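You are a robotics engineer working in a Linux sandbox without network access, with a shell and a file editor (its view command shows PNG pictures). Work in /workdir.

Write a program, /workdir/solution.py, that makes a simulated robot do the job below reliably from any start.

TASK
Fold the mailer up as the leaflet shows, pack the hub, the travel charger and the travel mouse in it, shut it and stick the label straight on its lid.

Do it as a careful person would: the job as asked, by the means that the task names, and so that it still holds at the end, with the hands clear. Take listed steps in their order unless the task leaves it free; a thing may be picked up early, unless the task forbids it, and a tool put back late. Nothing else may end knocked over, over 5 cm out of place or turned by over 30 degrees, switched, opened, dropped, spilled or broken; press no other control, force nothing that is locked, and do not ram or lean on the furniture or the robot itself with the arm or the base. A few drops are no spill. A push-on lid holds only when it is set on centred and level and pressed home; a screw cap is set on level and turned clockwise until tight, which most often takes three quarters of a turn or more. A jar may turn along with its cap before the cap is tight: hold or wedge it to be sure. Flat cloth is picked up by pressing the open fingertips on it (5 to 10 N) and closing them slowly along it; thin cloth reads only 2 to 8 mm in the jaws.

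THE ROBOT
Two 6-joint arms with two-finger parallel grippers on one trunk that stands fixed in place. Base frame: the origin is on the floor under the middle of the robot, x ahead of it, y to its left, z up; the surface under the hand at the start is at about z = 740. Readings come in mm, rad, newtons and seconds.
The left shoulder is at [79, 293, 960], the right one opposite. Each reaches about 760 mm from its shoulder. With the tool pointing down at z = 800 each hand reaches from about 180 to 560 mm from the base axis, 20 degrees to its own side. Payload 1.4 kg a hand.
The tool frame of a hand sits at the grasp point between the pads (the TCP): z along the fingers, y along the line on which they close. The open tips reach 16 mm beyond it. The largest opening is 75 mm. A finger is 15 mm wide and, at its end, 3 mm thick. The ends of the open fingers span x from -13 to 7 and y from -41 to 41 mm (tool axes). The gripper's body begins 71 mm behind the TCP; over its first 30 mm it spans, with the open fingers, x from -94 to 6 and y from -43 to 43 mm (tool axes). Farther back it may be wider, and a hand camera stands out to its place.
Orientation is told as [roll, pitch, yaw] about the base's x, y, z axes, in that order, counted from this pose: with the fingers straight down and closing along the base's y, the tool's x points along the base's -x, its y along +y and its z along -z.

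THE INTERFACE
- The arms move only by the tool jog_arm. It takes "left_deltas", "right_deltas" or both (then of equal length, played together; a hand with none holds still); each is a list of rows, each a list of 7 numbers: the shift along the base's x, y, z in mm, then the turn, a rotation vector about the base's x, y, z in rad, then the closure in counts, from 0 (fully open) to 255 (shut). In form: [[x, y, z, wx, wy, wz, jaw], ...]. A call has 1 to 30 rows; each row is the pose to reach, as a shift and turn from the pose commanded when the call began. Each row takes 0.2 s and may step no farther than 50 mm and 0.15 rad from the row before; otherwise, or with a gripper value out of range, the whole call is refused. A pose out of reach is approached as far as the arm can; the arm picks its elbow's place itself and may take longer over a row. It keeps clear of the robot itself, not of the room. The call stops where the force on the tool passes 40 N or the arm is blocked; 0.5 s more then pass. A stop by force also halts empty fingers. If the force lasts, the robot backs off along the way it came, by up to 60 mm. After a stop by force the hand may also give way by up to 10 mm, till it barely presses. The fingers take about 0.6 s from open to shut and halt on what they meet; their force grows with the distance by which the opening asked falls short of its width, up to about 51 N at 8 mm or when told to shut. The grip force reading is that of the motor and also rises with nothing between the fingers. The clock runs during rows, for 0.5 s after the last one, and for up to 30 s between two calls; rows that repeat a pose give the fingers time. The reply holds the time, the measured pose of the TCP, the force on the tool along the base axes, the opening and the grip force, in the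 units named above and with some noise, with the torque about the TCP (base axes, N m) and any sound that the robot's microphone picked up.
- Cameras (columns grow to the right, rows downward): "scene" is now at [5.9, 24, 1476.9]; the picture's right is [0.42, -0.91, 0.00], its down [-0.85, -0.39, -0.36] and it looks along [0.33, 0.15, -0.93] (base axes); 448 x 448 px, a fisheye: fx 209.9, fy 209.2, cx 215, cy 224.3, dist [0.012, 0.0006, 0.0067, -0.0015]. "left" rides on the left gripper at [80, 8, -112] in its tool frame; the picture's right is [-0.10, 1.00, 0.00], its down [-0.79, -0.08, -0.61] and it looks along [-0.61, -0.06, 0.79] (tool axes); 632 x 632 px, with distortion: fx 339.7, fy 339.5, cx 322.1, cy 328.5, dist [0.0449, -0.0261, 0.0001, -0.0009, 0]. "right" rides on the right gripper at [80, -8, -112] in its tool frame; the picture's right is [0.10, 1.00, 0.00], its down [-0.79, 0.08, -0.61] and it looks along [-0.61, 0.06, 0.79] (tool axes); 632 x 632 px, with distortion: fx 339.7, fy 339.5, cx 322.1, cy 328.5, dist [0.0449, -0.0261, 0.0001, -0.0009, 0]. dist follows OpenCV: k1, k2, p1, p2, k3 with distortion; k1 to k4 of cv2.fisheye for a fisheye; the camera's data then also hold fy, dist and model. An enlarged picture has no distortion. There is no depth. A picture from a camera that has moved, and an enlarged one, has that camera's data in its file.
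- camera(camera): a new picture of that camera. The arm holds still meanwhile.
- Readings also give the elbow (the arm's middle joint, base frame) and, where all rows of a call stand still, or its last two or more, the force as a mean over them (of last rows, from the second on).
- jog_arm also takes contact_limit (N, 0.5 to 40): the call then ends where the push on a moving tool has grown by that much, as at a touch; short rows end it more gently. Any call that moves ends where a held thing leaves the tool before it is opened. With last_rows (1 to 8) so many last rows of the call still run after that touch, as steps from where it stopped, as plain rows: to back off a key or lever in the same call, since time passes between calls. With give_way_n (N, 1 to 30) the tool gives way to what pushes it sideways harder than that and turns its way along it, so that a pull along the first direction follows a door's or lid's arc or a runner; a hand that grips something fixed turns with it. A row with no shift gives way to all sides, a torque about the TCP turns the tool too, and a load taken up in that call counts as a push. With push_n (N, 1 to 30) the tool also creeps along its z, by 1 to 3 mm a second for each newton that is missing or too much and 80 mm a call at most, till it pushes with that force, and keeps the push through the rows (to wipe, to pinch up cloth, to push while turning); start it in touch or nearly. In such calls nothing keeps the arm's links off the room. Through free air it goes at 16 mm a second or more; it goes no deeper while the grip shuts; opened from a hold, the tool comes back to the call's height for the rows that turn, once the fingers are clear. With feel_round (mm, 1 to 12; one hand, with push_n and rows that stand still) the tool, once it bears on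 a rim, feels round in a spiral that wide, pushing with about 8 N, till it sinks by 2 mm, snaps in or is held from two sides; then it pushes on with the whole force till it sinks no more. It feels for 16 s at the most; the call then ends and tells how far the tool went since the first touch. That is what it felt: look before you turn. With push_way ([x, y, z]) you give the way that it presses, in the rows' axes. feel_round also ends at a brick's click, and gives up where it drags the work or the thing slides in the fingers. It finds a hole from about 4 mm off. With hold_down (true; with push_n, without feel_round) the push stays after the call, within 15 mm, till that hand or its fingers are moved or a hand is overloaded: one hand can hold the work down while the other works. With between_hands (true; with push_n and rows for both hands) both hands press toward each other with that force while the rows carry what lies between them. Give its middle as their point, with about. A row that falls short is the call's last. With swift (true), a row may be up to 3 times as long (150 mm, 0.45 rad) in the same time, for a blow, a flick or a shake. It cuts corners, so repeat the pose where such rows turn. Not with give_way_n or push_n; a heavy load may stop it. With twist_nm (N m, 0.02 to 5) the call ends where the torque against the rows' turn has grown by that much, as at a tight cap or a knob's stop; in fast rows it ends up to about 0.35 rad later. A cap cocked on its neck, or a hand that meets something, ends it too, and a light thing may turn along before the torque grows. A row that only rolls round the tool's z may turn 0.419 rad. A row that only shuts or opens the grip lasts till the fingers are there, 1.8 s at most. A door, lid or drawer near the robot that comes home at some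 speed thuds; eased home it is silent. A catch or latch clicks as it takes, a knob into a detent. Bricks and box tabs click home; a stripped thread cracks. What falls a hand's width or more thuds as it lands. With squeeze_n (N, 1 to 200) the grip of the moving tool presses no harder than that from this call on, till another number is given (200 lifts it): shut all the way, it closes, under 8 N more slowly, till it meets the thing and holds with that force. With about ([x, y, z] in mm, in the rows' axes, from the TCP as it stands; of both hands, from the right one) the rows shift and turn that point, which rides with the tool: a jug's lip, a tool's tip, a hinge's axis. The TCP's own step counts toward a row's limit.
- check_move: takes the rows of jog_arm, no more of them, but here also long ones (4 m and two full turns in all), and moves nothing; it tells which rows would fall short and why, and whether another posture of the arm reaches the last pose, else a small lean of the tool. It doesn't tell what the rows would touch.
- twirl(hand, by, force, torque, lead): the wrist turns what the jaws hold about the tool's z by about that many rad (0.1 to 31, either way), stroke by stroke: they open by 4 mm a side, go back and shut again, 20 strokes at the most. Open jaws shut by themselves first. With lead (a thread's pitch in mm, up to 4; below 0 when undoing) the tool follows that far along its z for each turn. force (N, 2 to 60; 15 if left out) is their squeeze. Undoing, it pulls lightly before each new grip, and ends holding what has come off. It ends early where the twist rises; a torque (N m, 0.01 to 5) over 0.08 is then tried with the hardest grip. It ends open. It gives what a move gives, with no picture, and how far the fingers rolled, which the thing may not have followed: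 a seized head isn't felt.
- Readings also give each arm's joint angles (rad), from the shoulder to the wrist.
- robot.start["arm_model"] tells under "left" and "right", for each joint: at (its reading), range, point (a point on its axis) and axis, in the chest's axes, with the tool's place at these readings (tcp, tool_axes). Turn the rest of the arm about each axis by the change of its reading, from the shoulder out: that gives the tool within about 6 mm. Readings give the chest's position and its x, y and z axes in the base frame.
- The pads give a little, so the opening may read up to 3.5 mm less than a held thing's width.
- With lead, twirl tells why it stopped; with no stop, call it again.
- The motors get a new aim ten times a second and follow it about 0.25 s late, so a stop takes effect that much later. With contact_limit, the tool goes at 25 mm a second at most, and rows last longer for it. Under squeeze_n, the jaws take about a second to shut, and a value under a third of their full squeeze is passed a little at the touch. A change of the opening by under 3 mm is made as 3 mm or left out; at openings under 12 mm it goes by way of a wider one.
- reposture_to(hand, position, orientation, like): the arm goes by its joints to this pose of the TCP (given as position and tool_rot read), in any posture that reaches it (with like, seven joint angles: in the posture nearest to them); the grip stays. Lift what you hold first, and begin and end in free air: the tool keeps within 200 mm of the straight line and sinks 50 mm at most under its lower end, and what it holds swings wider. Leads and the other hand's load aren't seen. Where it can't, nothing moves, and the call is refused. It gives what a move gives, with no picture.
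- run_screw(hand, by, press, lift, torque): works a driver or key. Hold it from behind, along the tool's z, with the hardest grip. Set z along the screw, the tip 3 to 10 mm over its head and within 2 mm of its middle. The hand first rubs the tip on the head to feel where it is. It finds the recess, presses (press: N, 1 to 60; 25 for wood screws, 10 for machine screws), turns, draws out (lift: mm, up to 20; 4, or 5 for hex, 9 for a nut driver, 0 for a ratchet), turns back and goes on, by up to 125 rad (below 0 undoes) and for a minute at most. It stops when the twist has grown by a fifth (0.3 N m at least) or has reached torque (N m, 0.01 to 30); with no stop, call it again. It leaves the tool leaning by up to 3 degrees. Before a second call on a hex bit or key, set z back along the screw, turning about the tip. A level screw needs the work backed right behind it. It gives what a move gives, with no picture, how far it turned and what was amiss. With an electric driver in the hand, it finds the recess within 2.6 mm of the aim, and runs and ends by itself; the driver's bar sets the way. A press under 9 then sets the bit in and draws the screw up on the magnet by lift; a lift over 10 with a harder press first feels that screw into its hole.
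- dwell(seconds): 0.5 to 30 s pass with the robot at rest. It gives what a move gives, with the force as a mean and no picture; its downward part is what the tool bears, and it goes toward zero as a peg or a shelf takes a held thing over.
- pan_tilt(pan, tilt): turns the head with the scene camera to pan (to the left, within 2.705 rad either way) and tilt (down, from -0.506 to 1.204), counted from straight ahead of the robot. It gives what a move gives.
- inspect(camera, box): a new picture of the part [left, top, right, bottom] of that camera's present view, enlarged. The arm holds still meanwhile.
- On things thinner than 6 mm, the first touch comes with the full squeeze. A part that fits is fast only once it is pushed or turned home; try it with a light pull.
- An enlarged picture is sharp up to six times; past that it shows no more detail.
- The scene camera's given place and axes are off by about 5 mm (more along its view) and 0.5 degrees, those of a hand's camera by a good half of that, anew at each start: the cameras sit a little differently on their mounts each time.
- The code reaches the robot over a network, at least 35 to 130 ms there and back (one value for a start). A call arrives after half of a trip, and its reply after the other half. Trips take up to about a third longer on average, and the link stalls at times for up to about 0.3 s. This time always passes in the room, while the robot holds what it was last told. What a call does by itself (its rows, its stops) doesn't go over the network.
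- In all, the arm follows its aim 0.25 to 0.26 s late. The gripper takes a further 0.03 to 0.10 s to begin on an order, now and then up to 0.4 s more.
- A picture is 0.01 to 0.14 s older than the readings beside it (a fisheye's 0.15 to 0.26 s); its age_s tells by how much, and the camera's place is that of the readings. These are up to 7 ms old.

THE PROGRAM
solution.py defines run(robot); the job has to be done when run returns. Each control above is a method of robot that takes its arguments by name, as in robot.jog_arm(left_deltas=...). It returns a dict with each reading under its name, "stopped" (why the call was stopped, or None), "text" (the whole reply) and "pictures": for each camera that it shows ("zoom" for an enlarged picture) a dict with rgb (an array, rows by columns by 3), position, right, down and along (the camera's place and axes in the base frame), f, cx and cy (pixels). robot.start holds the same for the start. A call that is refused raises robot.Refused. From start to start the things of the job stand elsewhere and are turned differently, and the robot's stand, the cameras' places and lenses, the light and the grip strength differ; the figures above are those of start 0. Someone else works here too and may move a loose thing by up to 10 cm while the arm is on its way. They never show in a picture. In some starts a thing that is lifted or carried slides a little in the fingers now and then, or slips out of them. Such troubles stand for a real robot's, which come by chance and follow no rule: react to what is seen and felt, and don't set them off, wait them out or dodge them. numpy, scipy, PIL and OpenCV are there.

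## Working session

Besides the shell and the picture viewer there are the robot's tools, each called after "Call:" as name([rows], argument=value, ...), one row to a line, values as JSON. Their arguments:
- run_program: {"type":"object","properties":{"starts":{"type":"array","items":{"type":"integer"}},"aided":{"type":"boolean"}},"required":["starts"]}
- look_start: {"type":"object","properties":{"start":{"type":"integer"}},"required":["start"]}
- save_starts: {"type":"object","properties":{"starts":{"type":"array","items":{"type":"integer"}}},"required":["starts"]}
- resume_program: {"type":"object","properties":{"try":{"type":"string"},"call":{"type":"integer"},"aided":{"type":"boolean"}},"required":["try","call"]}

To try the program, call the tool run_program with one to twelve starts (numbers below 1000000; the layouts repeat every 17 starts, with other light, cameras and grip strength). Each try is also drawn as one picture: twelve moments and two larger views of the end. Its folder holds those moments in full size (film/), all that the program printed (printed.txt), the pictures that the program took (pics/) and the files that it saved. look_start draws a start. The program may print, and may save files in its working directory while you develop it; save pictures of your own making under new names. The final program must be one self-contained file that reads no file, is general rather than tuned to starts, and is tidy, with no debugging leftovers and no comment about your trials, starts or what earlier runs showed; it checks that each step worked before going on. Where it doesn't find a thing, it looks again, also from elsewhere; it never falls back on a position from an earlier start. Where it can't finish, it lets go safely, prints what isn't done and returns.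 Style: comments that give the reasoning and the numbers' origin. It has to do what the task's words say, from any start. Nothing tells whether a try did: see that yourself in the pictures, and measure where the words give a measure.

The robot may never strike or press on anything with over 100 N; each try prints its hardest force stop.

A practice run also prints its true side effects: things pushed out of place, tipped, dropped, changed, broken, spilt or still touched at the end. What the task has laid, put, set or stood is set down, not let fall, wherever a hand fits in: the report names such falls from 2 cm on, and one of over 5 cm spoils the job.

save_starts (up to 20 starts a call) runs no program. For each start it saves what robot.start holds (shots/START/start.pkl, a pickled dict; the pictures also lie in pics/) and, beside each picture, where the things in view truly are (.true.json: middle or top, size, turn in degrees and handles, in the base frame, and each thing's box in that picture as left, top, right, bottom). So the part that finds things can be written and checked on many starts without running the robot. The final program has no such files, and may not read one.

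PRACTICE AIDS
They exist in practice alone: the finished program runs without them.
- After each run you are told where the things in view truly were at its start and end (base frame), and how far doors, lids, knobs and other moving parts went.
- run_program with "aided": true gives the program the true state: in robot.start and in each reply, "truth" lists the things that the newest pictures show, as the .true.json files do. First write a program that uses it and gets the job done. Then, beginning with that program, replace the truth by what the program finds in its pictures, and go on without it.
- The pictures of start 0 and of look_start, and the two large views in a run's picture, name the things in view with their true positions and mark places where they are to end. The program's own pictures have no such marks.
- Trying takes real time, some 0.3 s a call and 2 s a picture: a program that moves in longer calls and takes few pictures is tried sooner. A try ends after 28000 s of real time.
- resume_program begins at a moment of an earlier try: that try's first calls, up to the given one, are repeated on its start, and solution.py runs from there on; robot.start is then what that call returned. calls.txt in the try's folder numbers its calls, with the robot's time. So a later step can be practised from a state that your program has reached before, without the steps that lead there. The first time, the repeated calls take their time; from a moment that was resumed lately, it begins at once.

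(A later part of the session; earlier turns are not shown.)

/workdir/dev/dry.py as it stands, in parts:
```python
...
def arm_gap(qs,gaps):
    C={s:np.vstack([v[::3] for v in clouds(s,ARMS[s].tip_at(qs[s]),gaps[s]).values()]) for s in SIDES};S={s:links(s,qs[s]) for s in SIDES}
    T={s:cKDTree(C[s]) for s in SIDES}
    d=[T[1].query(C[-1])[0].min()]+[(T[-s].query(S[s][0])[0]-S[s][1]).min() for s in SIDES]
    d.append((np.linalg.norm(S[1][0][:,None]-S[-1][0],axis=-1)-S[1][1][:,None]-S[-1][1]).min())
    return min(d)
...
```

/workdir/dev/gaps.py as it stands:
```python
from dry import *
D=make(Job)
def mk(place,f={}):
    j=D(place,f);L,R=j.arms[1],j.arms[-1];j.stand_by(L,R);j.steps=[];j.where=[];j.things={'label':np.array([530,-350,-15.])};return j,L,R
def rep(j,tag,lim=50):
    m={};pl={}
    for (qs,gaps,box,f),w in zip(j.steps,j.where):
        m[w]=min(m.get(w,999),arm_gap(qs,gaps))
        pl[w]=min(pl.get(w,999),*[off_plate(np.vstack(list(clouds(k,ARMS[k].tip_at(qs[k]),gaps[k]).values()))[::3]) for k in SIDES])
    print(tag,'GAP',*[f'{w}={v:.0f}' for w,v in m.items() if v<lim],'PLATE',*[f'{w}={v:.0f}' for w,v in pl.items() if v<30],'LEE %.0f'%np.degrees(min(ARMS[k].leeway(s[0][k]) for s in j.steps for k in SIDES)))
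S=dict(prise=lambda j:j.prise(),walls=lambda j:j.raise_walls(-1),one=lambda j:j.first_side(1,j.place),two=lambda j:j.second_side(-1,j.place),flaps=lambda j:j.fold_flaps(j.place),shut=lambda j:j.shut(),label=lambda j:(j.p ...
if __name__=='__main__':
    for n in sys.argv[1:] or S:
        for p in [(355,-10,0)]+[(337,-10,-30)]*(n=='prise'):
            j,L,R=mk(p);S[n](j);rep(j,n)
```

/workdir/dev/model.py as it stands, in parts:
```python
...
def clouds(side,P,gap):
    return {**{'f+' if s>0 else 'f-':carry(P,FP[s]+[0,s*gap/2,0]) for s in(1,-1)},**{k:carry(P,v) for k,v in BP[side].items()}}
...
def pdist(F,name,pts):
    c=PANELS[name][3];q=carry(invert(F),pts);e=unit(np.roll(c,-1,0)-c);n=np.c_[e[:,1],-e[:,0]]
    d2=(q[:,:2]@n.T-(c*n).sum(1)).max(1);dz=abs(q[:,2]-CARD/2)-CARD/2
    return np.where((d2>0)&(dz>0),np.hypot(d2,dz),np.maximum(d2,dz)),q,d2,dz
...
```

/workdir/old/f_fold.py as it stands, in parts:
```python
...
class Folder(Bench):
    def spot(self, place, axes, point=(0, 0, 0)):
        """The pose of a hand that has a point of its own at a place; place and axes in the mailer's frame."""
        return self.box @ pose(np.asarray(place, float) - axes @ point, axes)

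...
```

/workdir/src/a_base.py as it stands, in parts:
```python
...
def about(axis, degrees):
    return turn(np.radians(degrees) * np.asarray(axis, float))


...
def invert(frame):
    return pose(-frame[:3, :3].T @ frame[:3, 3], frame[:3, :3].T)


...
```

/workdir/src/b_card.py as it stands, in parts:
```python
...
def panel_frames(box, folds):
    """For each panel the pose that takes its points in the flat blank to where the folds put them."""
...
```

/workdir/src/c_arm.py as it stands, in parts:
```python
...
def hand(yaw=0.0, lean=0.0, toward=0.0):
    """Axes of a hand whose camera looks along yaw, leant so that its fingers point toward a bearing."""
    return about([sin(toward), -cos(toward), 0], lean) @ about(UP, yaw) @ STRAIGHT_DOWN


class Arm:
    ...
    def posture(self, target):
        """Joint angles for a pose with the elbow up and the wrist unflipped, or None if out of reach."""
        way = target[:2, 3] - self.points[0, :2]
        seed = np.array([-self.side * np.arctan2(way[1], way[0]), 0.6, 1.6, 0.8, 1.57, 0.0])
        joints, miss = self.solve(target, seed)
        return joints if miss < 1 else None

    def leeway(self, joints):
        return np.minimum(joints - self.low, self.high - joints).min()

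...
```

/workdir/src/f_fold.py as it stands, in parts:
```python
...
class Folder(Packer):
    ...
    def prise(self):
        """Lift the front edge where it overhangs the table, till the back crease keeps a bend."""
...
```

```bash
cd /workdir && cat > dev/t27.py <<'EOF'
from gaps import *
import itertools
def Rsteps(place):
    j,L,R=mk(place);j.prise();o=[];last=None
    for (qs,g,b,f),w in zip(j.steps,j.where):
        if w.startswith('prise') and qs[-1] is not last and int(w[6:])>52: o.append((qs[-1],g[-1]));last=qs[-1]
    return j,o[2::3]
for place in [(337,-10,-30),(337,50,-30),(405,-10,0),(355,-10,0)]:
    j,RS=Rsteps(place);res=[]
    fr=panel_frames(np.eye(4),{'back':40});T=j.box@invert(fr['back']);fr={n:T@F for n,F in fr.items() if n in('floor',('outer',1),('inner',1),('front ear',1),'front')}
    for (x,y),yaw,lean,tw in itertools.product([(88,10),(88,45),(88,75)],(-80,-60,-40,-20,0),(40,50),(-50,-75,-100)):
        P=j.spot((x,y,CARD),about(UP,-place[2])@hand(yaw,lean,tw));q=ARMS[1].posture(P)
        if q is None or ARMS[1].leeway(q)<.1: continue
        p=np.vstack(list(clouds(1,P,0).values()))[::3];far=np.linalg.norm(p-P[:3,3],axis=1)>30
        c=min(pdist(F,n,p)[0].min() for n,F in fr.items());z=p[far,2].min()-743
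        if c<8 or z<5: continue
        res.append((round(min(arm_gap({1:q,-1:r},{1:0,-1:g}) for r,g in RS)),y,yaw,lean,tw,round(c),round(z),round(np.degrees(ARMS[1].leeway(q)))))
    print(place);[print('  ',sorted([r for r in res if r[1]==y])[::-1][:5]) for y in(10,45,75)]
EOF
cd dev; python3 t27.py; sed -n 42,70p ../src/f_fold.py | cut -c1-60 | grep -n lead
```

```text
(337, -10, -30)
   [(15, 10, 0, 40, -100, 11, 7, 49)]
   [(43, 45, 0, 40, -100, 11, 7, 48)]
   [(58, 75, 0, 40, -100, 11, 7, 48)]
(337, 50, -30)
   [(15, 10, 0, 40, -100, 11, 7, 48)]
   [(46, 45, 0, 40, -100, 11, 7, 47)]
   [(60, 75, 0, 40, -100, 11, 7, 47)]
(405, -10, 0)
   [(121, 10, -20, 50, -100, 11, 9, 38), (114, 10, -20, 40, -100, 24, 12, 35), (106, 10, -60, 50, -100, 12, 10, 38), (103, 10, -40, 40, -100, 24, 14, 37), (97, 10, -60, 40, -100, 25, 15, 40)]
   [(135, 45, -20, 50, -100, 11, 9, 37), (128, 45, -20, 40, -100, 24, 12, 35), (125, 45, -60, 50, -100, 12, 10, 37), (124, 45, 0, 40, -100, 25, 7, 36), (119, 45, -40, 40, -100, 24, 14, 37)]
   [(152, 75, -20, 50, -100, 11, 9, 36), (148, 75, 0, 40, -100, 25, 7, 34), (145, 75, -20, 40, -100, 24, 12, 35), (145, 75, -60, 50, -100, 13, 10, 37), (138, 75, -40, 40, -100, 24, 14, 36)]
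(355, -10, 0)
   [(121, 10, -20, 50, -100, 11, 9, 38), (114, 10, -20, 40, -100, 24, 12, 48), (106, 10, -60, 50, -100, 12, 10, 39), (103, 10, -40, 40, -100, 24, 14, 48), (97, 10, -60, 40, -100, 25, 15, 49)]
   [(135, 45, -20, 50, -100, 11, 9, 37), (128, 45, -20, 40, -100, 24, 12, 47), (125, 45, -60, 50, -100, 12, 10, 38), (124, 45, 0, 40, -100, 25, 7, 47), (119, 45, -40, 40, -100, 24, 14, 48)]
   [(152, 75, -20, 50, -100, 11, 9, 37), (148, 75, 0, 40, -100, 25, 7, 47), (145, 75, -20, 40, -100, 24, 12, 47), (145, 75, -60, 50, -100, 13, 10, 37), (138, 75, -40, 40, -100, 24, 14, 47)]
10:        self.lead(arm, out, hand(90), [(edge(0, -40) + 90 * 
11:        self.lead(arm, out, axes, [(edge(0, -25) + 12 * UP, 
18:        self.lead(arm, out, axes, steps, 50)
21:        self.lead(arm, out, axes, [hook(edge(back), out, bac
23:        self.lead(arm, out, hand(90), [hook(edge(back), out,
26:        self.lead(arm, out, hand(90), [hook(edge(24), out, 2
```

```bash
cd /workdir && wc -l src/*.py && cat src/a_base.py src/b_card.py
```

```text
  139 src/a_base.py
   75 src/b_card.py
  260 src/c_arm.py
  129 src/d_blank.py
  184 src/d_sight.py
  205 src/e_bench.py
  206 src/e_move.py
  161 src/e_pack.py
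  288 src/f_fold.py
   90 src/g_shut.py
   68 src/h_label.py
   98 src/i_job.py
 1903 total
"""Fold a roll-end mailer, pack three things in it, shut it and label it.

Lengths are mm. Angles are degrees, except joint angles and rotation vectors (rad).
"""
import copy
import re

import cv2
import numpy as np
from numpy.lib.stride_tricks import sliding_window_view
from scipy.ndimage import map_coordinates
from scipy.optimize import least_squares
from scipy.spatial.transform import Rotation

TABLE_Z = 740.0
LEFT, RIGHT = 1, -1                 # a side is the sign of y on that side
SIDES = (LEFT, RIGHT)
UP = np.array([0.0, 0.0, 1.0])


class Stuck(Exception):
    """A step did not work, nor did trying it again."""


# ---------------------------------------------------------------- geometry

def turn(vector):
    return cv2.Rodrigues(np.asarray(vector, float))[0]


def turn_vector(matrix):
    return Rotation.from_matrix(matrix).as_rotvec()


def about(axis, degrees):
    return turn(np.radians(degrees) * np.asarray(axis, float))


def pose(place, axes=np.eye(3)):
    out = np.eye(4)
    out[:3, :3], out[:3, 3] = axes, place
    return out


def invert(frame):
    return pose(-frame[:3, :3].T @ frame[:3, 3], frame[:3, :3].T)


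def carry(frame, points):
    return np.asarray(points, float) @ frame[:3, :3].T + frame[:3, 3]


def nudge(six):
    return pose(six[:3], turn(six[3:6]))


def blend(a, b, share):
    swing = turn_vector(b[:3, :3] @ a[:3, :3].T)
    return pose(a[:3, 3] + share * (b[:3, 3] - a[:3, 3]), turn(share * swing) @ a[:3, :3])


def apart(a, b):
    """Distance (mm) and angle (rad) between two poses."""
    cosine = (np.sum(a[:3, :3] * b[:3, :3]) - 1) / 2
    return np.linalg.norm(a[:3, 3] - b[:3, 3]), np.arccos(np.clip(cosine, -1, 1))


def on_table(x, y, heading):
    return pose([x, y, TABLE_Z], about(UP, heading))


def unit(vector):
    vector = np.asarray(vector, float)
    return vector / (np.linalg.norm(vector, axis=-1, keepdims=True) + 1e-12)


def cos(degrees):
    return np.cos(np.radians(degrees))


def sin(degrees):
    return np.sin(np.radians(degrees))


def bearing(vector):
    return np.degrees(np.arctan2(vector[1], vector[0]))


def wrap(degrees, period=360):
    return (degrees + period / 2) % period - period / 2


def shift(place, goal):
    """From one place (x, y, heading) to another."""
    return np.array([goal[0] - place[0], goal[1] - place[1], wrap(goal[2] - place[2])])


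# ---------------------------------------------------------------- pictures

class Picture:
    """A camera's picture with its lens, and the pose that the camera is believed to have had."""

    def __init__(self, data, frame=None):
        self.data, self.rgb = data, data["rgb"]
        axes = Rotation.from_matrix(np.c_[data["right"], data["down"], data["along"]])
        self.told = pose(data["position"], axes.as_matrix())
        self.frame = self.told if frame is None else frame

    def pixels(self, points, frame=None):
        data = self.data
        x, y, z = np.moveaxis(carry(invert(self.frame if frame is None else frame), points), -1, 0)
        k = data.get("dist")
        if data.get("model") == "fisheye":
            r = np.hypot(x, y) + 1e-9
            t = np.arctan2(r, z)
            scale = (t + k[0] * t ** 3 + k[1] * t ** 5 + k[2] * t ** 7 + k[3] * t ** 9) / r
            a, b = x * scale, y * scale
        else:
            a, b = x / np.maximum(z, 1e-3), y / np.maximum(z, 1e-3)
            if k is not None:
                r2 = np.minimum(a * a + b * b, 2.2)     # the polynomial holds only up to the corners
                scale = 1 + k[0] * r2 + k[1] * r2 ** 2 + k[4] * r2 ** 3
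                a, b = (a * scale + 2 * k[2] * a * b + k[3] * (r2 + 2 * a * a),
                        b * scale + k[2] * (r2 + 2 * b * b) + 2 * k[3] * a * b)
        # cx and cy count from a pixel's corner, array indices from its middle.
        return np.stack([data["cx"] - 0.5 + data["f"] * a,
                         data["cy"] - 0.5 + data.get("fy", data["f"]) * b], -1)

    def logs(self, blur=0.8):
        """Logarithms of red, green and blue: their differences don't depend on light or shade."""
        return np.log(cv2.GaussianBlur(self.rgb.astype(np.float32), (0, 0), blur) + 2)

    def sample(self, image, points):
        """The values of an image of this picture's size at points in the room; nan outside it."""
        at = self.pixels(points).astype(np.float32).reshape(-1, 2)
        rows = np.pad(at, ((0, 1024 - len(at) % 1024), (0, 0))).reshape(-1, 1024, 2)    # remap takes only grids
        values = cv2.remap(image, rows, None, cv2.INTER_LINEAR, borderValue=(np.nan,) * 4)
        return values.reshape(rows.size // 2, -1)[:len(at)].reshape(np.shape(points)[:-1] + image.shape[2:])


# ---------------------------------------------------------------- the mailer
# Its frame lies on the table under the middle of its floor: x toward the lid, y to the left, z up.
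# The measures are those of the blank, taken from pictures of it straightened to the table's plane.

CARD = 2.8                          # thickness; the creases turn about its middle
FLOOR_X, FLOOR_Y = 56.5, 103.2      # from the middle to the creases of the walls
WALL = 57.0                         # from a wall's crease to its top
LID, TUCK = 110.0, 50.4
EAR_Y, WING_Y = 100.0, 92.0         # creases of the ears and of the lid's wings
RIM, INNER = 7.0, 55.0              # top strip and inner leaf of a double side wall

# The left half of the blank's outline, from the tuck flap round to the thumb notch.
OUTLINE = np.array([
    (273.9, 0), (273.9, 67), (271, 77), (263.5, 84.4), (253.5, 87.3), (224, 87.3), (223, 92), (217, 92),
    (200, 140), (163, 140), (145.8, 130.3), (130.1, 118.4), (119.8, 105.3), (115.5, 92), (113.5, 92),
    (113, 100), (111.6, 101), (109.8, 127), (95.8, 152.3), (63, 152.3), (58.2, 149), (58.1, 160),
    (54.2, 160), (51.1, 222.2), (-51.1, 222.2), (-54.2, 160), (-58.1, 160), (-58.2, 149), (-63, 152.3),
    (-95.8, 152.3), (-109.8, 127), (-111.6, 101), (-113.4, 100), (-113.4, 11), (-105.5, 8), (-102, 0)])
OUTLINE = np.r_[OUTLINE, OUTLINE[-2:0:-1] * [1, -1]]


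def rectangle(x0, x1, y0, y1):
    return [(x0, y0), (x1, y0), (x1, y1), (x0, y1)]


def list_panels():
    """{panel: (the panel it hangs on, a point of its crease, the way it lies from there, its corners)}."""
    top, lid, rim = FLOOR_X + WALL, FLOOR_X + WALL + LID, FLOOR_Y + WALL
    tuck = [(273.9, 67), (271, 77), (263.5, 84.4), (253.5, 87.3), (lid, 87.3)]
    panels = {
        "floor": (None, (0, 0), (1, 0), rectangle(-FLOOR_X, FLOOR_X, -FLOOR_Y, FLOOR_Y)),
        "front": ("floor", (-FLOOR_X, 0), (-1, 0), rectangle(-top, -FLOOR_X, -EAR_Y, EAR_Y)),
        "back": ("floor", (FLOOR_X, 0), (1, 0), rectangle(FLOOR_X, top, -EAR_Y, EAR_Y)),
        "lid": ("back", (top, 0), (1, 0), rectangle(top, lid, -WING_Y, WING_Y)),
        "tuck": ("lid", (lid, 0), (1, 0), [(x, -y) for x, y in tuck[::-1]] + tuck)}
    ear = np.array([(58.2, EAR_Y), (111.6, EAR_Y), (109.8, 127), (95.8, 152.3), (63, 152.3), (58.2, 149)])
    wing = [(115.5, WING_Y), (217, WING_Y), (200, 140), (163, 140), (145.8, 130.3), (130.1, 118.4), (119.8, 105.3)]
    for side in SIDES:
        for name, parent, y, corners in [
                ("front ear", "front", EAR_Y, ear[::-1] * [-1, 1]),
                ("back ear", "back", EAR_Y, ear),
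                ("wing", "lid", WING_Y, wing),
                ("outer", "floor", FLOOR_Y, rectangle(-58.1, 58.1, FLOOR_Y, rim)),
                ("rim", ("outer", side), rim, rectangle(-54.2, 54.2, rim, rim + RIM)),
                ("inner", ("rim", side), rim + RIM, [(-54, rim + RIM), (54, rim + RIM), (51.1, 222.2), (-51.1, 222.2)])]:
            panels[name, side] = (parent, (0, side * y), (0, side), np.array(corners)[::side] * [1, side])
    return {name: (parent, np.r_[point, CARD / 2], np.r_[way, 0], np.array(corners, float))
            for name, (parent, point, way, corners) in panels.items()}


PANELS = list_panels()


def panel_frames(box, folds):
    """For each panel the pose that takes its points in the flat blank to where the folds put them."""
    frames = {None: box}
    for name, (parent, point, way, _) in PANELS.items():
        bend = about([way[1], -way[0], 0], folds.get(name, 0.0))
        frames[name] = frames[parent] @ pose(point - bend @ point, bend)
    del frames[None]
    return frames


def edge_points(corners, spacing, shortest=10.0):
    """Points along the edges of an anticlockwise polygon, and the outward normal at each."""
    points, normals = [], []
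    for a, b in zip(corners, np.roll(corners, -1, 0)):
        length, way = np.linalg.norm(b - a), unit(b - a)
        if length >= shortest:
            for t in np.linspace(2.5, length - 2.5, max(2, int(length / spacing))):
                points.append([*(a + way * t), 0])
                normals.append([way[1], -way[0], 0])
    return np.array(points), np.array(normals)
```

```bash
cd /workdir && cat src/c_arm.py src/e_move.py
```

```text
# ---------------------------------------------------------------- the arms

JOINTS = [0, 1, 3, 4, 5, 6]         # the third of the seven readings is no joint
STRAIGHT_DOWN = np.diag([-1.0, 1.0, -1.0])
TIP = pose([0, 0, 16])              # poses of a hand are those of the point between its fingers' ends
FULL_OPENING = 75.0
# Joint angles with the hand high up and outside the head camera's view of the table.
PARKED = np.array([-0.55, -0.05, 1.75, 1.40, 1.57, -0.5])
# N m for each rad that a joint lags behind its command, from pressing on the table.
STIFFNESS = np.array([300.0, 280.0, 250.0, 22.0, 15.0, 10.0])

# An arm's errors: the pose of its foot (6 numbers), the zero of each joint (6), the seat of its
# camera (6) and the sag of each joint (6, rad per N m). USUAL and SPREAD are what is expected.
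FOOT, ZERO, SEAT, SAG = (slice(i, i + 6) for i in range(0, 24, 6))
USUAL = np.r_[np.zeros(18), 0, 0.001, 0.0003, 0.007, 0.007, 0]
SPREAD = np.r_[15, 15, 10, 0.02, 0.02, 1e-6, 0.02, 0.02, 0.02, 0.06, 0.06, 0.06,
               3, 3, 4, 0.006, 0.006, 0.006, 1e-6, 0.0005, 0.0007, 0.002, 0.002, 1e-6]
PLAY = np.array([1.5, 0.5, 0.25, 0.3, 0.55, 0.4]) / 1000    # half the backlash of each gear
LINK_KG = np.array([1.47, 0.98, 0.47, 0.4, 0.6])            # rough; the sag is fitted against them


def hand(yaw=0.0, lean=0.0, toward=0.0):
    """Axes of a hand whose camera looks along yaw, leant so that its fingers point toward a bearing."""
    return about([sin(toward), -cos(toward), 0], lean) @ about(UP, yaw) @ STRAIGHT_DOWN


class Arm:
    def __init__(self, start, side):
        self.side, self.name = side, "left" if side == LEFT else "right"
        model = start["arm_model"][self.name]
        chest = pose(start["chest position"], np.transpose(start["chest axes"]))
        self.zero = np.array(model["at"])[JOINTS]
        self.low, self.high = np.array(model["range"])[JOINTS].T + [[0.02], [-0.02]]
        self.points = carry(chest, np.array(model["point"])[JOINTS])
        self.axes = unit(np.array(model["axis"])[JOINTS] @ chest[:3, :3].T)
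        self.tool = chest @ pose(model["tcp"], Rotation.from_matrix(np.transpose(model["tool_axes"])).as_matrix())
        self.errors = USUAL.copy()
        self.sightings = []
        self.finger_ends = []
        self.opening = FULL_OPENING
        self.read(start)
        self.mount = invert(self.reading) @ Picture(start["pictures"][self.name]).told
        self.goal = self.joints.copy()      # where the joints are meant to be ...
        self.push = np.zeros(3)             # ... the force meant for the fingertips there ...
        self.command = self.reading         # ... and the pose of the TCP that was asked for that
        self.trim = np.zeros(3)             # added to each command, for what the tool rests off it
        self.slack = np.zeros(6)            # how far each link trails its motor within the backlash

    def read(self, reply):
        turned = Rotation.from_euler("xyz", reply[self.name + "_tool_rot"]).as_matrix()
        self.reading = pose(reply[self.name + "_position"], turned @ STRAIGHT_DOWN)
        self.gap = reply[self.name + "_opening"]
        self.force = np.array(reply.get(self.name + "_mean force", reply[self.name + "_ft_force"]))
        # The pose is read more finely than the joints are, so the joints are worked out from it.
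        coarse = np.array(reply[self.name + "_joint angles"])[JOINTS]
        self.joints = self.solve(self.reading, coarse, lambda q: self.chain(q)[0], limited=False)[0]

    def chain(self, joints):
        """The TCP's pose as it would be read, and a point on and the direction of each joint's axis."""
        axes, place = np.eye(3), np.zeros(3)
        points, ways = np.empty((6, 3)), np.empty((6, 3))
        for i in range(6):
            points[i], ways[i] = axes @ self.points[i] + place, axes @ self.axes[i]
            axes = axes @ turn(self.axes[i] * (joints[i] - self.zero[i]))
            place = points[i] - axes @ self.points[i]
        return pose(place, axes) @ self.tool, points, ways

    def weight(self, joints):
        """The torque of the arm's own weight on each joint."""
        tool, points, ways = self.chain(joints)
        middles = np.r_[(points[1:4] + points[2:5]) / 2, points[5:], [carry(tool, [-44, 0, -90])]]
        mass = np.cumsum(LINK_KG[::-1])[::-1, None]
        lever = np.cumsum((middles * LINK_KG[:, None])[::-1], 0)[::-1] - mass * points[1:]
        return np.r_[0, 0.00981 * (lever[:, 0] * ways[1:, 1] - lever[:, 1] * ways[1:, 0])]

    def tip_at(self, joints, errors=None):
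        """Where the fingertips truly are when the joints read so."""
        errors = self.errors if errors is None else errors
        foot = pose(self.points[0]) @ nudge(errors[FOOT]) @ pose(-self.points[0])
        return foot @ self.chain(joints + errors[ZERO] + errors[SAG] * self.weight(joints))[0] @ TIP

    def camera_seat(self, errors=None):
        return invert(TIP) @ self.mount @ nudge((self.errors if errors is None else errors)[SEAT])

    @property
    def tip(self):
        return self.tip_at(self.joints - self.slack)

    @property
    def aim(self):
        return self.tip_at(self.goal)

    def solve(self, target, joints, forward=None, limited=True):
        """Joint angles near the given ones for a pose, and by how much (mm) they miss it."""
        forward = forward or self.tip_at
        for _ in range(40):
            now = forward(joints)
            # A turn is weighed by the 200 mm from the wrist to the fingers.
            miss = np.r_[target[:3, 3] - now[:3, 3], 200 * turn_vector(target[:3, :3] @ now[:3, :3].T)]
            if miss @ miss < 0.002:
                break
            tool, points, ways = self.chain(joints)
            slopes = np.c_[np.cross(ways, tool[:3, 3] - points), 200 * ways]
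            step = np.linalg.solve(slopes @ slopes.T + 25 * np.eye(6), slopes @ miss)
            joints = joints + step * min(1, 0.4 / (abs(step).max() + 1e-9))
            if limited:
                joints = np.clip(joints, self.low, self.high)
        return joints, np.linalg.norm(miss)

    def posture(self, target):
        """Joint angles for a pose with the elbow up and the wrist unflipped, or None if out of reach."""
        way = target[:2, 3] - self.points[0, :2]
        seed = np.array([-self.side * np.arctan2(way[1], way[0]), 0.6, 1.6, 0.8, 1.57, 0.0])
        joints, miss = self.solve(target, seed)
        return joints if miss < 1 else None

    def leeway(self, joints):
        return np.minimum(joints - self.low, self.high - joints).min()

    def asked(self, joints, push):
        """The pose to command so that the soft joints press with that force where they are stopped."""
        tool, points, ways = self.chain(joints)
        torques = np.cross(ways, (tool @ TIP)[:3, 3] - points) @ push / 1000
        return pose(self.trim) @ self.chain(np.clip(joints + torques / STIFFNESS, self.low, self.high))[0]

    def row(self, to, opening):
        """The row of jog_arm for a pose of the TCP and an opening."""
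        swing = turn_vector(to[:3, :3] @ self.command[:3, :3].T)
        return np.r_[(to - self.command)[:3, 3], swing, np.clip(255 * (1 - opening / FULL_OPENING), 0, 255)].tolist()

    # A plan is a list of steps (joints, push, opening), one for each 0.2 s.

    def along(self, poses, speed=100.0, push=(0, 0, 0), opening=None):
        """Plan straight lines through the poses at a speed (mm/s); push and opening may be one for each."""
        pushes = np.broadcast_to(np.asarray(push, float), (len(poses), 3))
        openings = np.broadcast_to(self.opening if opening is None else opening, len(poses))
        plan, joints, last = [], self.goal, (self.aim, self.push, self.opening)
        for now in zip(poses, pushes, openings):
            far, wide = apart(last[0], now[0])
            # A push grows by 3 N a step at most, so that it doesn't come as a blow.
            count = int(np.ceil(max(max(far, 200 * wide) / (0.2 * speed), np.linalg.norm(now[1] - last[1]) / 3, 1)))
            for share in np.arange(1, count + 1) / count:
                joints, miss = self.solve(blend(last[0], now[0], share), joints)
                if miss > 6:
                    raise Stuck(f"the {self.name} hand can't reach {np.round(now[0][:3, 3])}")
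                plan.append((joints, last[1] + share * (now[1] - last[1]), last[2] + share * (now[2] - last[2])))
            last = now
        return plan

    def swing(self, joints, opening=None):
        """Plan a move through free air by the joints."""
        count = int(np.ceil(abs(joints - self.goal).max() / 0.12)) + 1
        opening = self.opening if opening is None else opening
        return [(self.goal + (joints - self.goal) * i / count, np.zeros(3), opening) for i in range(1, count + 1)]


def shorten(steps):
    """Divide steps {arm: (pose, opening)} so that none is longer than a row may be: 50 mm and 0.15 rad."""
    out, last = [], {arm: arm.command for arm in steps[0]}
    for step in steps:
        parts = int(max(max(np.divide(apart(last[arm], step[arm][0]), (48, 0.145))) for arm in step)) + 1
        out += [{arm: (blend(last[arm], to, (k + 1) / parts), opening) for arm, (to, opening) in step.items()}
                for k in range(parts)]
        last = {arm: step[arm][0] for arm in step}
    return out


class Rig:
    """The robot, with the errors of its arms and cameras taken out."""

    def __init__(self, robot):
        self.robot = robot
        self.arms = {side: Arm(robot.start, side) for side in SIDES}
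        self.reply = robot.start
        self.head = None                # the head camera's whole picture; the head then stays put

    def note(self, reply):
        self.reply = reply
        for arm in self.arms.values():
            arm.read(reply)
        return reply

    def anchor(self, arm):
        """Command the pose that the arm is in: rows count from the command, so it has to be known."""
        turned = Rotation.from_matrix(arm.reading[:3, :3] @ STRAIGHT_DOWN).as_euler("xyz")
        arm.command = arm.reading
        try:
            self.note(self.robot.reposture_to(hand=arm.name, position=arm.command[:3, 3].tolist(),
                                              orientation=turned.tolist(),
                                              like=self.reply[arm.name + "_joint angles"]))
        except self.robot.Refused:
            pass                        # the reading is within a millimetre or two of the command

    def play(self, plans, **options):
        """Run the plans {arm: plan} together. Returns what was heard meanwhile."""
        plans = {arm: plans.get(arm, [(arm.goal, arm.push, arm.opening)]) for arm in self.arms.values()}
        steps = [{} for _ in range(max(len(plan) for plan in plans.values()))]
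        for arm, plan in plans.items():
            for i, step in enumerate(steps):
                joints, arm.push, arm.opening = plan[min(i, len(plan) - 1)]
                arm.slack, arm.goal = np.clip(arm.slack + joints - arm.goal, -PLAY, PLAY), joints
                step[arm] = arm.asked(joints, arm.push), arm.opening
        heard, hitches = "", 0
        while steps:
            steps = shorten(steps)
            reply = self.note(self.robot.jog_arm(
                **{arm.name + "_deltas": [arm.row(*step[arm]) for step in steps[:30]] for arm in plans}, **options))
            heard, stopped = heard + reply["text"], reply["stopped"] or ""
            if not stopped and "out of reach" not in reply["text"]:
                for arm in plans:
                    arm.command = steps[:30][-1][arm][0]
                steps = steps[30:]
                continue
            for arm in plans:
                self.anchor(arm)
            # Card that gives way between the jaws is taken for a dropped thing; the move then goes on.
            hitches += 1
            if "left the tool" not in stopped or hitches > 8:
                for arm in plans:
                    arm.goal, arm.push = arm.joints.copy(), np.zeros(3)
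                raise Stuck(f"a move ended early: {stopped or 'out of reach'}")
            row = re.search(r"row (\d+)", stopped)
            steps = steps[int(row[1]) - 1 if row else len(steps[:30]) - 1:]
        return heard

    def move(self, arm, poses, speed=100.0, push=(0, 0, 0), opening=None, **options):
        return self.play({arm: arm.along(poses, speed, push, opening)}, **options)

    def settle(self, *arms):
        """In free air, take out what the hands have come to rest off their aims."""
        for _ in range(2):
            off = {arm: arm.aim[:3, 3] - arm.tip[:3, 3] for arm in arms}
            arms = [arm for arm in arms if np.linalg.norm(off[arm]) > 1.2]
            for arm in arms:
                arm.trim = np.clip(arm.trim + 0.8 * off[arm], -12, 12)
            if arms:
                self.play({arm: arm.along([arm.aim]) * 2 for arm in arms})

    def rest(self, seconds=0.5):
        self.note(self.robot.dwell(seconds=seconds))

    def aim_head(self, pan=0.0, tilt=1.1):
        self.note(self.robot.pan_tilt(pan=pan, tilt=tilt))
        self.rest()
        self.head = Picture(self.robot.camera(camera="scene")["pictures"]["scene"])

    def look(self, points):
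        """An enlarged picture from the head that takes in the points."""
        at = self.head.pixels(points)
        size = self.head.rgb.shape[0]
        half = min(max(np.ptp(at, axis=0).max() / 2 + 2, 20), size / 2)
        middle = np.clip((at.min(0) + at.max(0)) / 2, half, size - half)
        box = [int(v) for v in np.r_[middle - half, middle + half].round()]
        return Picture(self.robot.inspect(camera="scene", box=box)["pictures"]["zoom"], self.head.frame)

    def look_from(self, arm):
        data = self.robot.camera(camera=arm.name)["pictures"][arm.name]
        return Picture(data, arm.tip @ arm.camera_seat())



# ---------------------------------------------------------------- moving the mailer about

MIDDLE = np.array([[45.0, 0.0]])    # of the smallest circle round the flat blank
# Where a fingertip may press to drag the blank; the first of them lie on the floor's side of its back crease.
DRAG_POINTS = np.array([(x, side * y) for x, y in [
    (30, 185), (-30, 185), (30, 130), (-30, 130), (-85, 122), (-85, 40), (0, 60), (85, 122), (180, 110), (245, 55),
    (170, 30)] for side in SIDES])
# Lines along a hand's edges, in its own frame: x from and to, y with shut fingers, z, and the share
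# of the opening that adds to y. Fingers first, then their rail, the motors and the camera.
HAND_POINTS = np.array([(x, side * y, z, side * share) for side in SIDES for x0, x1, y, z, share in [
    (-5, 6, 3, 0, 0.5), (-30, 6, 10, -26, 0.5), (-52, 6, 19, -47, 0.5), (-93, 6, 24, -66, 0.5),
    (-82, -3, 43, -82, 0), (-82, -3, 43, -102, 0), (-74, -14, 22, -165, 0), (-78, -10, 24, -235, 0),
    (72, 102, 20, -124, 0), (72, 102, 20, -154, 0)] for x in np.linspace(x0, x1, 2 + (x1 - x0) // 40)])
USUAL_PLACE = np.array([355.0, -10.0, 0.0])     # of the mailer: both hands have the most play round it
STATIONS = np.mgrid[325:426:10, -150:131:10, -25:11:5].reshape(3, -1).T.astype(float)


def hand_points(tip, opening):
    return carry(tip, HAND_POINTS[:, :3] + opening * np.outer(HAND_POINTS[:, 3], [0, 1, 0]))


def off_plate(points):
    """How far points keep from the plate that carries the arms."""
    return np.max([points[:, 0] - 158, points[:, 2] - 855, 790 - points[:, 2]], 0).min()


def distances(taken):
    """For each cell of the map how far it is from the cells taken; negative within them."""
    outside, inside = (cv2.distanceTransform(np.uint8(part), cv2.DIST_L2, 5) for part in (taken == 0, taken > 0))
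    return CELL * np.minimum(outside - inside, 500)


def hindrance(arm, target, opening, heights):
    """How many points of a hand would meet something at a pose; infinite if the arm can't take it."""
    joints, points = arm.posture(target), hand_points(target, opening)
    if joints is None or arm.leeway(joints) < 0.04 or off_plate(points) < 10:
        return np.inf
    return np.sum(points[:, 2] - TABLE_Z < heights[cells(points)] - 1)


class Mover(Bench):
    def spot(self, place, axes, point=(0, 0, 0)):
        """The pose of a hand that has a point of its own at a place; place and axes in the mailer's frame."""
        return self.box @ pose(np.asarray(place, float) - axes @ point, axes)

    def travel(self, targets):
        """Swing hands {arm: (pose, opening)} through the air to poses that are high over the table."""
        self.rise(*targets)
        postures = {arm: arm.posture(target) for arm, (target, _) in targets.items()}
        if any(joints is None for joints in postures.values()):
            raise Stuck("a place is out of reach")
        self.play({arm: arm.swing(joints, targets[arm][1]) for arm, joints in postures.items()})

    def stand_by(self, *arms):
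        """Beside the mailer the hands hide little of it, and can turn any way."""
        self.travel({arm: (self.beside(arm), arm.opening) for arm in arms})

    def beside(self, arm):
        return pose([self.place[0] - 45, self.place[1] + arm.side * 210, TABLE_Z + 110], mirrored(arm.side, 0, 25, 90))

    def hop(self, targets, height=70.0):
        """Bring hands {arm: (pose, opening)} to poses by way of a height over the table."""
        plans = {}
        for arm, (target, opening) in targets.items():
            ends = [pose([0, 0, max(0, TABLE_Z + height - end[2, 3])]) @ end for end in (arm.aim, target)]
            plans[arm] = arm.along([*ends, target], 180, opening=[arm.opening, opening, opening])
        self.play(plans)
        self.settle(*targets)

    def hold(self, arm, place, axes, force=22.0, height=70.0):
        target = self.spot([*place, CARD], axes)
        self.hop({arm: (pose(20 * UP) @ target, 0)}, height)
        self.move(arm, [target, target], 40, [(0, 0, 0), -force * UP])

    def unhold(self, *arms):
        self.play({arm: arm.along([arm.tip, pose(30 * UP) @ arm.tip], 80) for arm in arms})

    def rehearse(self, step, place):
        """Go through step(job) in the mind, with the mailer at a place.

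        Returns the least leeway of any joint and the points through which the hands pass."""
        twin, moves = copy.copy(self), []
        twin.place, twin.arms = np.array(place), {side: copy.copy(arm) for side, arm in self.arms.items()}

        def play(plans, **_):
            for arm, plan in plans.items():
                moves.extend((arm, joints, opening) for joints, _, opening in plan)
                arm.joints, arm.push, arm.opening = plan[-1]
                arm.goal = arm.joints
            return "heard: click, click"
        twin.play = play
        twin.settle = twin.rest = twin.survey = twin.expect = twin.allows = twin.sight = lambda *_: True
        try:
            twin.stand_by(*twin.arms.values())
            moves.clear()
            step(twin)
        except Stuck:
            return -1.0, None
        return (min(arm.leeway(joints) for arm, joints, _ in moves),
                np.concatenate([hand_points(arm.tip_at(joints), opening) for arm, joints, opening in moves]))

    def station(self, step, shape, before, places=STATIONS, plate=8.0):
        """Choose where the mailer, which covers a shape, is to lie for a step.

        Returns the cost of that place, the place, and the points through which the hands pass."""
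        cost = np.linalg.norm((places - USUAL_PLACE) * [1.5, 1, 3], axis=1)
        cost += 50 * np.any(places != before, 1)
        cost += 1e4 * (placed(places, PANELS["floor"][3])[..., 0].min(1) < self.edge - 10)
        for first in places[np.argsort(cost)]:
            if (points := self.rehearse(step, first)[1]) is not None:
                break
        else:
            raise Stuck("the arms can't reach round the mailer")
        points = np.r_[np.unique(6 * np.round(carry(invert(on_table(*first)), points) / 6), axis=0), edge_points(shape, 25)[0]]
        for height in (LOW, TALL):
            room = distances(self.heights >= height)
            cost += [12 * max(0, 14 - room[cells(placed(place, points[points[:, 2] < height]))].min()) for place in places]
        best = (np.inf,)
        for _ in range(40):
            i = cost.argmin()
            if cost[i] >= best[0]:
                break
            leeway, points = self.rehearse(step, places[i])
            lack = np.inf if points is None else 3000 * max(0, 0.05 - leeway) + 20 * max(0, plate - off_plate(points))
            best = min(best, (cost[i] + lack, places[i], points), key=lambda choice: choice[0])
            # Places near a poor one are likely to be poor too.
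            cost += min(lack, 100) * np.exp(-np.sum(((places - places[i]) / [15, 25, 8]) ** 2, 1))
            cost[i] = np.inf
        return best

    def expect(self, worked, trouble):
        if not worked:
            raise Stuck(trouble)

    def allows(self, arm, poses, opening):
        """Would the robot let a hand go through the poses?"""
        rows = [arm.row(arm.asked(arm.solve(at, arm.goal)[0], np.zeros(3)), opening) for at in poses]
        return "short" not in self.robot.check_move(**{arm.name + "_deltas": rows})["text"]

    def route(self, start, goal):
        """Places, one drag apart, by which the flat blank gets to a goal without touching what has to stay."""
        room, turned = distances(self.heights), shift(start, goal)[2]
        rim = edge_points(OUTLINE, 40)[0][:, :2] - MIDDLE
        ends = placed([start, goal], MIDDLE)[:, 0]
        ways = [np.c_[[ends[0], by, by, ends[1]], start[2] + turned * np.array([0, *shares, 1])]
                for by in [ends[1], *grid(np.arange(self.edge + 130, 500, 20), np.arange(-200, 201, 20), 0).reshape(-1, 3)[:, :2]]
                for shares in ((1, 1), (0.5, 0.5), (0, 0), (0, 1), (0.25, 0.75))]

        def cost(way):
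            gaps = room[cells(placed(np.linspace(way[:-1], way[1:], 10), rim))].min(-1)
            lengths = np.linalg.norm(np.diff(way, axis=0) * [1, 1, 3], axis=1)
            return lengths @ (1 + np.mean(np.maximum(0, 25 - gaps) ** 2, 0) / 40) + 30 * np.count_nonzero(lengths > 1)
        way, places = min(ways, key=cost), []
        for a, b in zip(way, way[1:]):
            count = int(np.ceil(max(abs(b - a) / [200, 200, 40]) - 0.02))
            places += [np.r_[placed(a + (b - a) * (i + 1) / count, -MIDDLE)[0], a[2] + (b - a)[2] * (i + 1) / count]
                       for i in range(count)]
        return places

    def drag(self, goal, points):
        """Drag the blank to a place under two fingertips, each as far out on its own side as it can go."""
        tracks = placed(np.linspace(self.place, self.place + shift(self.place, goal), 6), points)
        ways, heights = {}, self.heights_but()
        for arm in self.arms.values():
            for i in np.argsort(-(arm.side * tracks[..., 1]).min(0)):
                out = tracks[:, i] - arm.points[0, :2]
                # Beyond 400 mm from its shoulder a hand has to lean outward.
                lean = np.interp(np.linalg.norm(out, axis=1).max(), [380, 620], [0, 45])
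                axes = hand(bearing(out[3]) - arm.side * 30, lean, bearing(out[3]))
                way = [pose([*point, TABLE_Z + CARD], axes) for point in tracks[:, i]]
                tried = [way[0], way[3], way[5], pose(100 * UP) @ way[0], pose(30 * UP) @ way[5]]
                if tracks[:, i, 0].min() > self.edge + 12 and not any(hindrance(arm, at, 0, heights) for at in tried):
                    ways[arm] = way
                    break
            else:
                raise Stuck("the blank is out of reach")
        self.travel({arm: (pose(100 * UP) @ way[0], 0) for arm, way in ways.items()})
        self.hop({arm: (pose(25 * UP) @ way[0], 0) for arm, way in ways.items()})
        self.play({arm: arm.along(way[:1] * 2, 50, [(0, 0, 0), -7 * UP]) for arm, way in ways.items()})
        # Half of the 7 N is needed against the table's friction; what the soft arms still lag is then made up.
        slips = {arm: arm.tip[:3, 3] - way[0][:3, 3] for arm, way in ways.items()}
        pulls = {arm: 2.5 * unit(np.diff(way, axis=0)[:, :3, 3]) - 7 * UP for arm, way in ways.items()}
        self.play({arm: arm.along(way[1:], 80, pulls[arm]) for arm, way in ways.items()})
        for _ in range(4):
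            lags = {arm: (way[-1][:3, 3] + slips[arm] - arm.tip[:3, 3]) * [1, 1, 0] for arm, way in ways.items()}
            trace(self, "lag", *lags.values())
            if max(map(np.linalg.norm, lags.values())) < 2:
                break
            self.play({arm: arm.along([pose(lag) @ arm.aim], 40, arm.push) for arm, lag in lags.items()})
        self.unhold(*ways)
        self.place = np.array(goal, float)
        self.park(*ways)

    def slide(self, goal, near_enough):
        """Bring the blank to a place, looking after each drag where it has got to."""
        flat, places = not self.folds, self.route(self.place, goal)
        for _ in range(len(places) + 6):
            if len(places) <= 1 and near_enough(shift(self.place, goal)):
                return
            self.drag(places.pop(0) if places else goal, DRAG_POINTS if flat else DRAG_POINTS[:14])
            if (self.find_blank() if flat else self.survey("back")) > 40:
                places = self.route(self.place, goal)
            trace(self, "dragged", self.place, goal)
        raise Stuck("the blank doesn't slide to its place")
```

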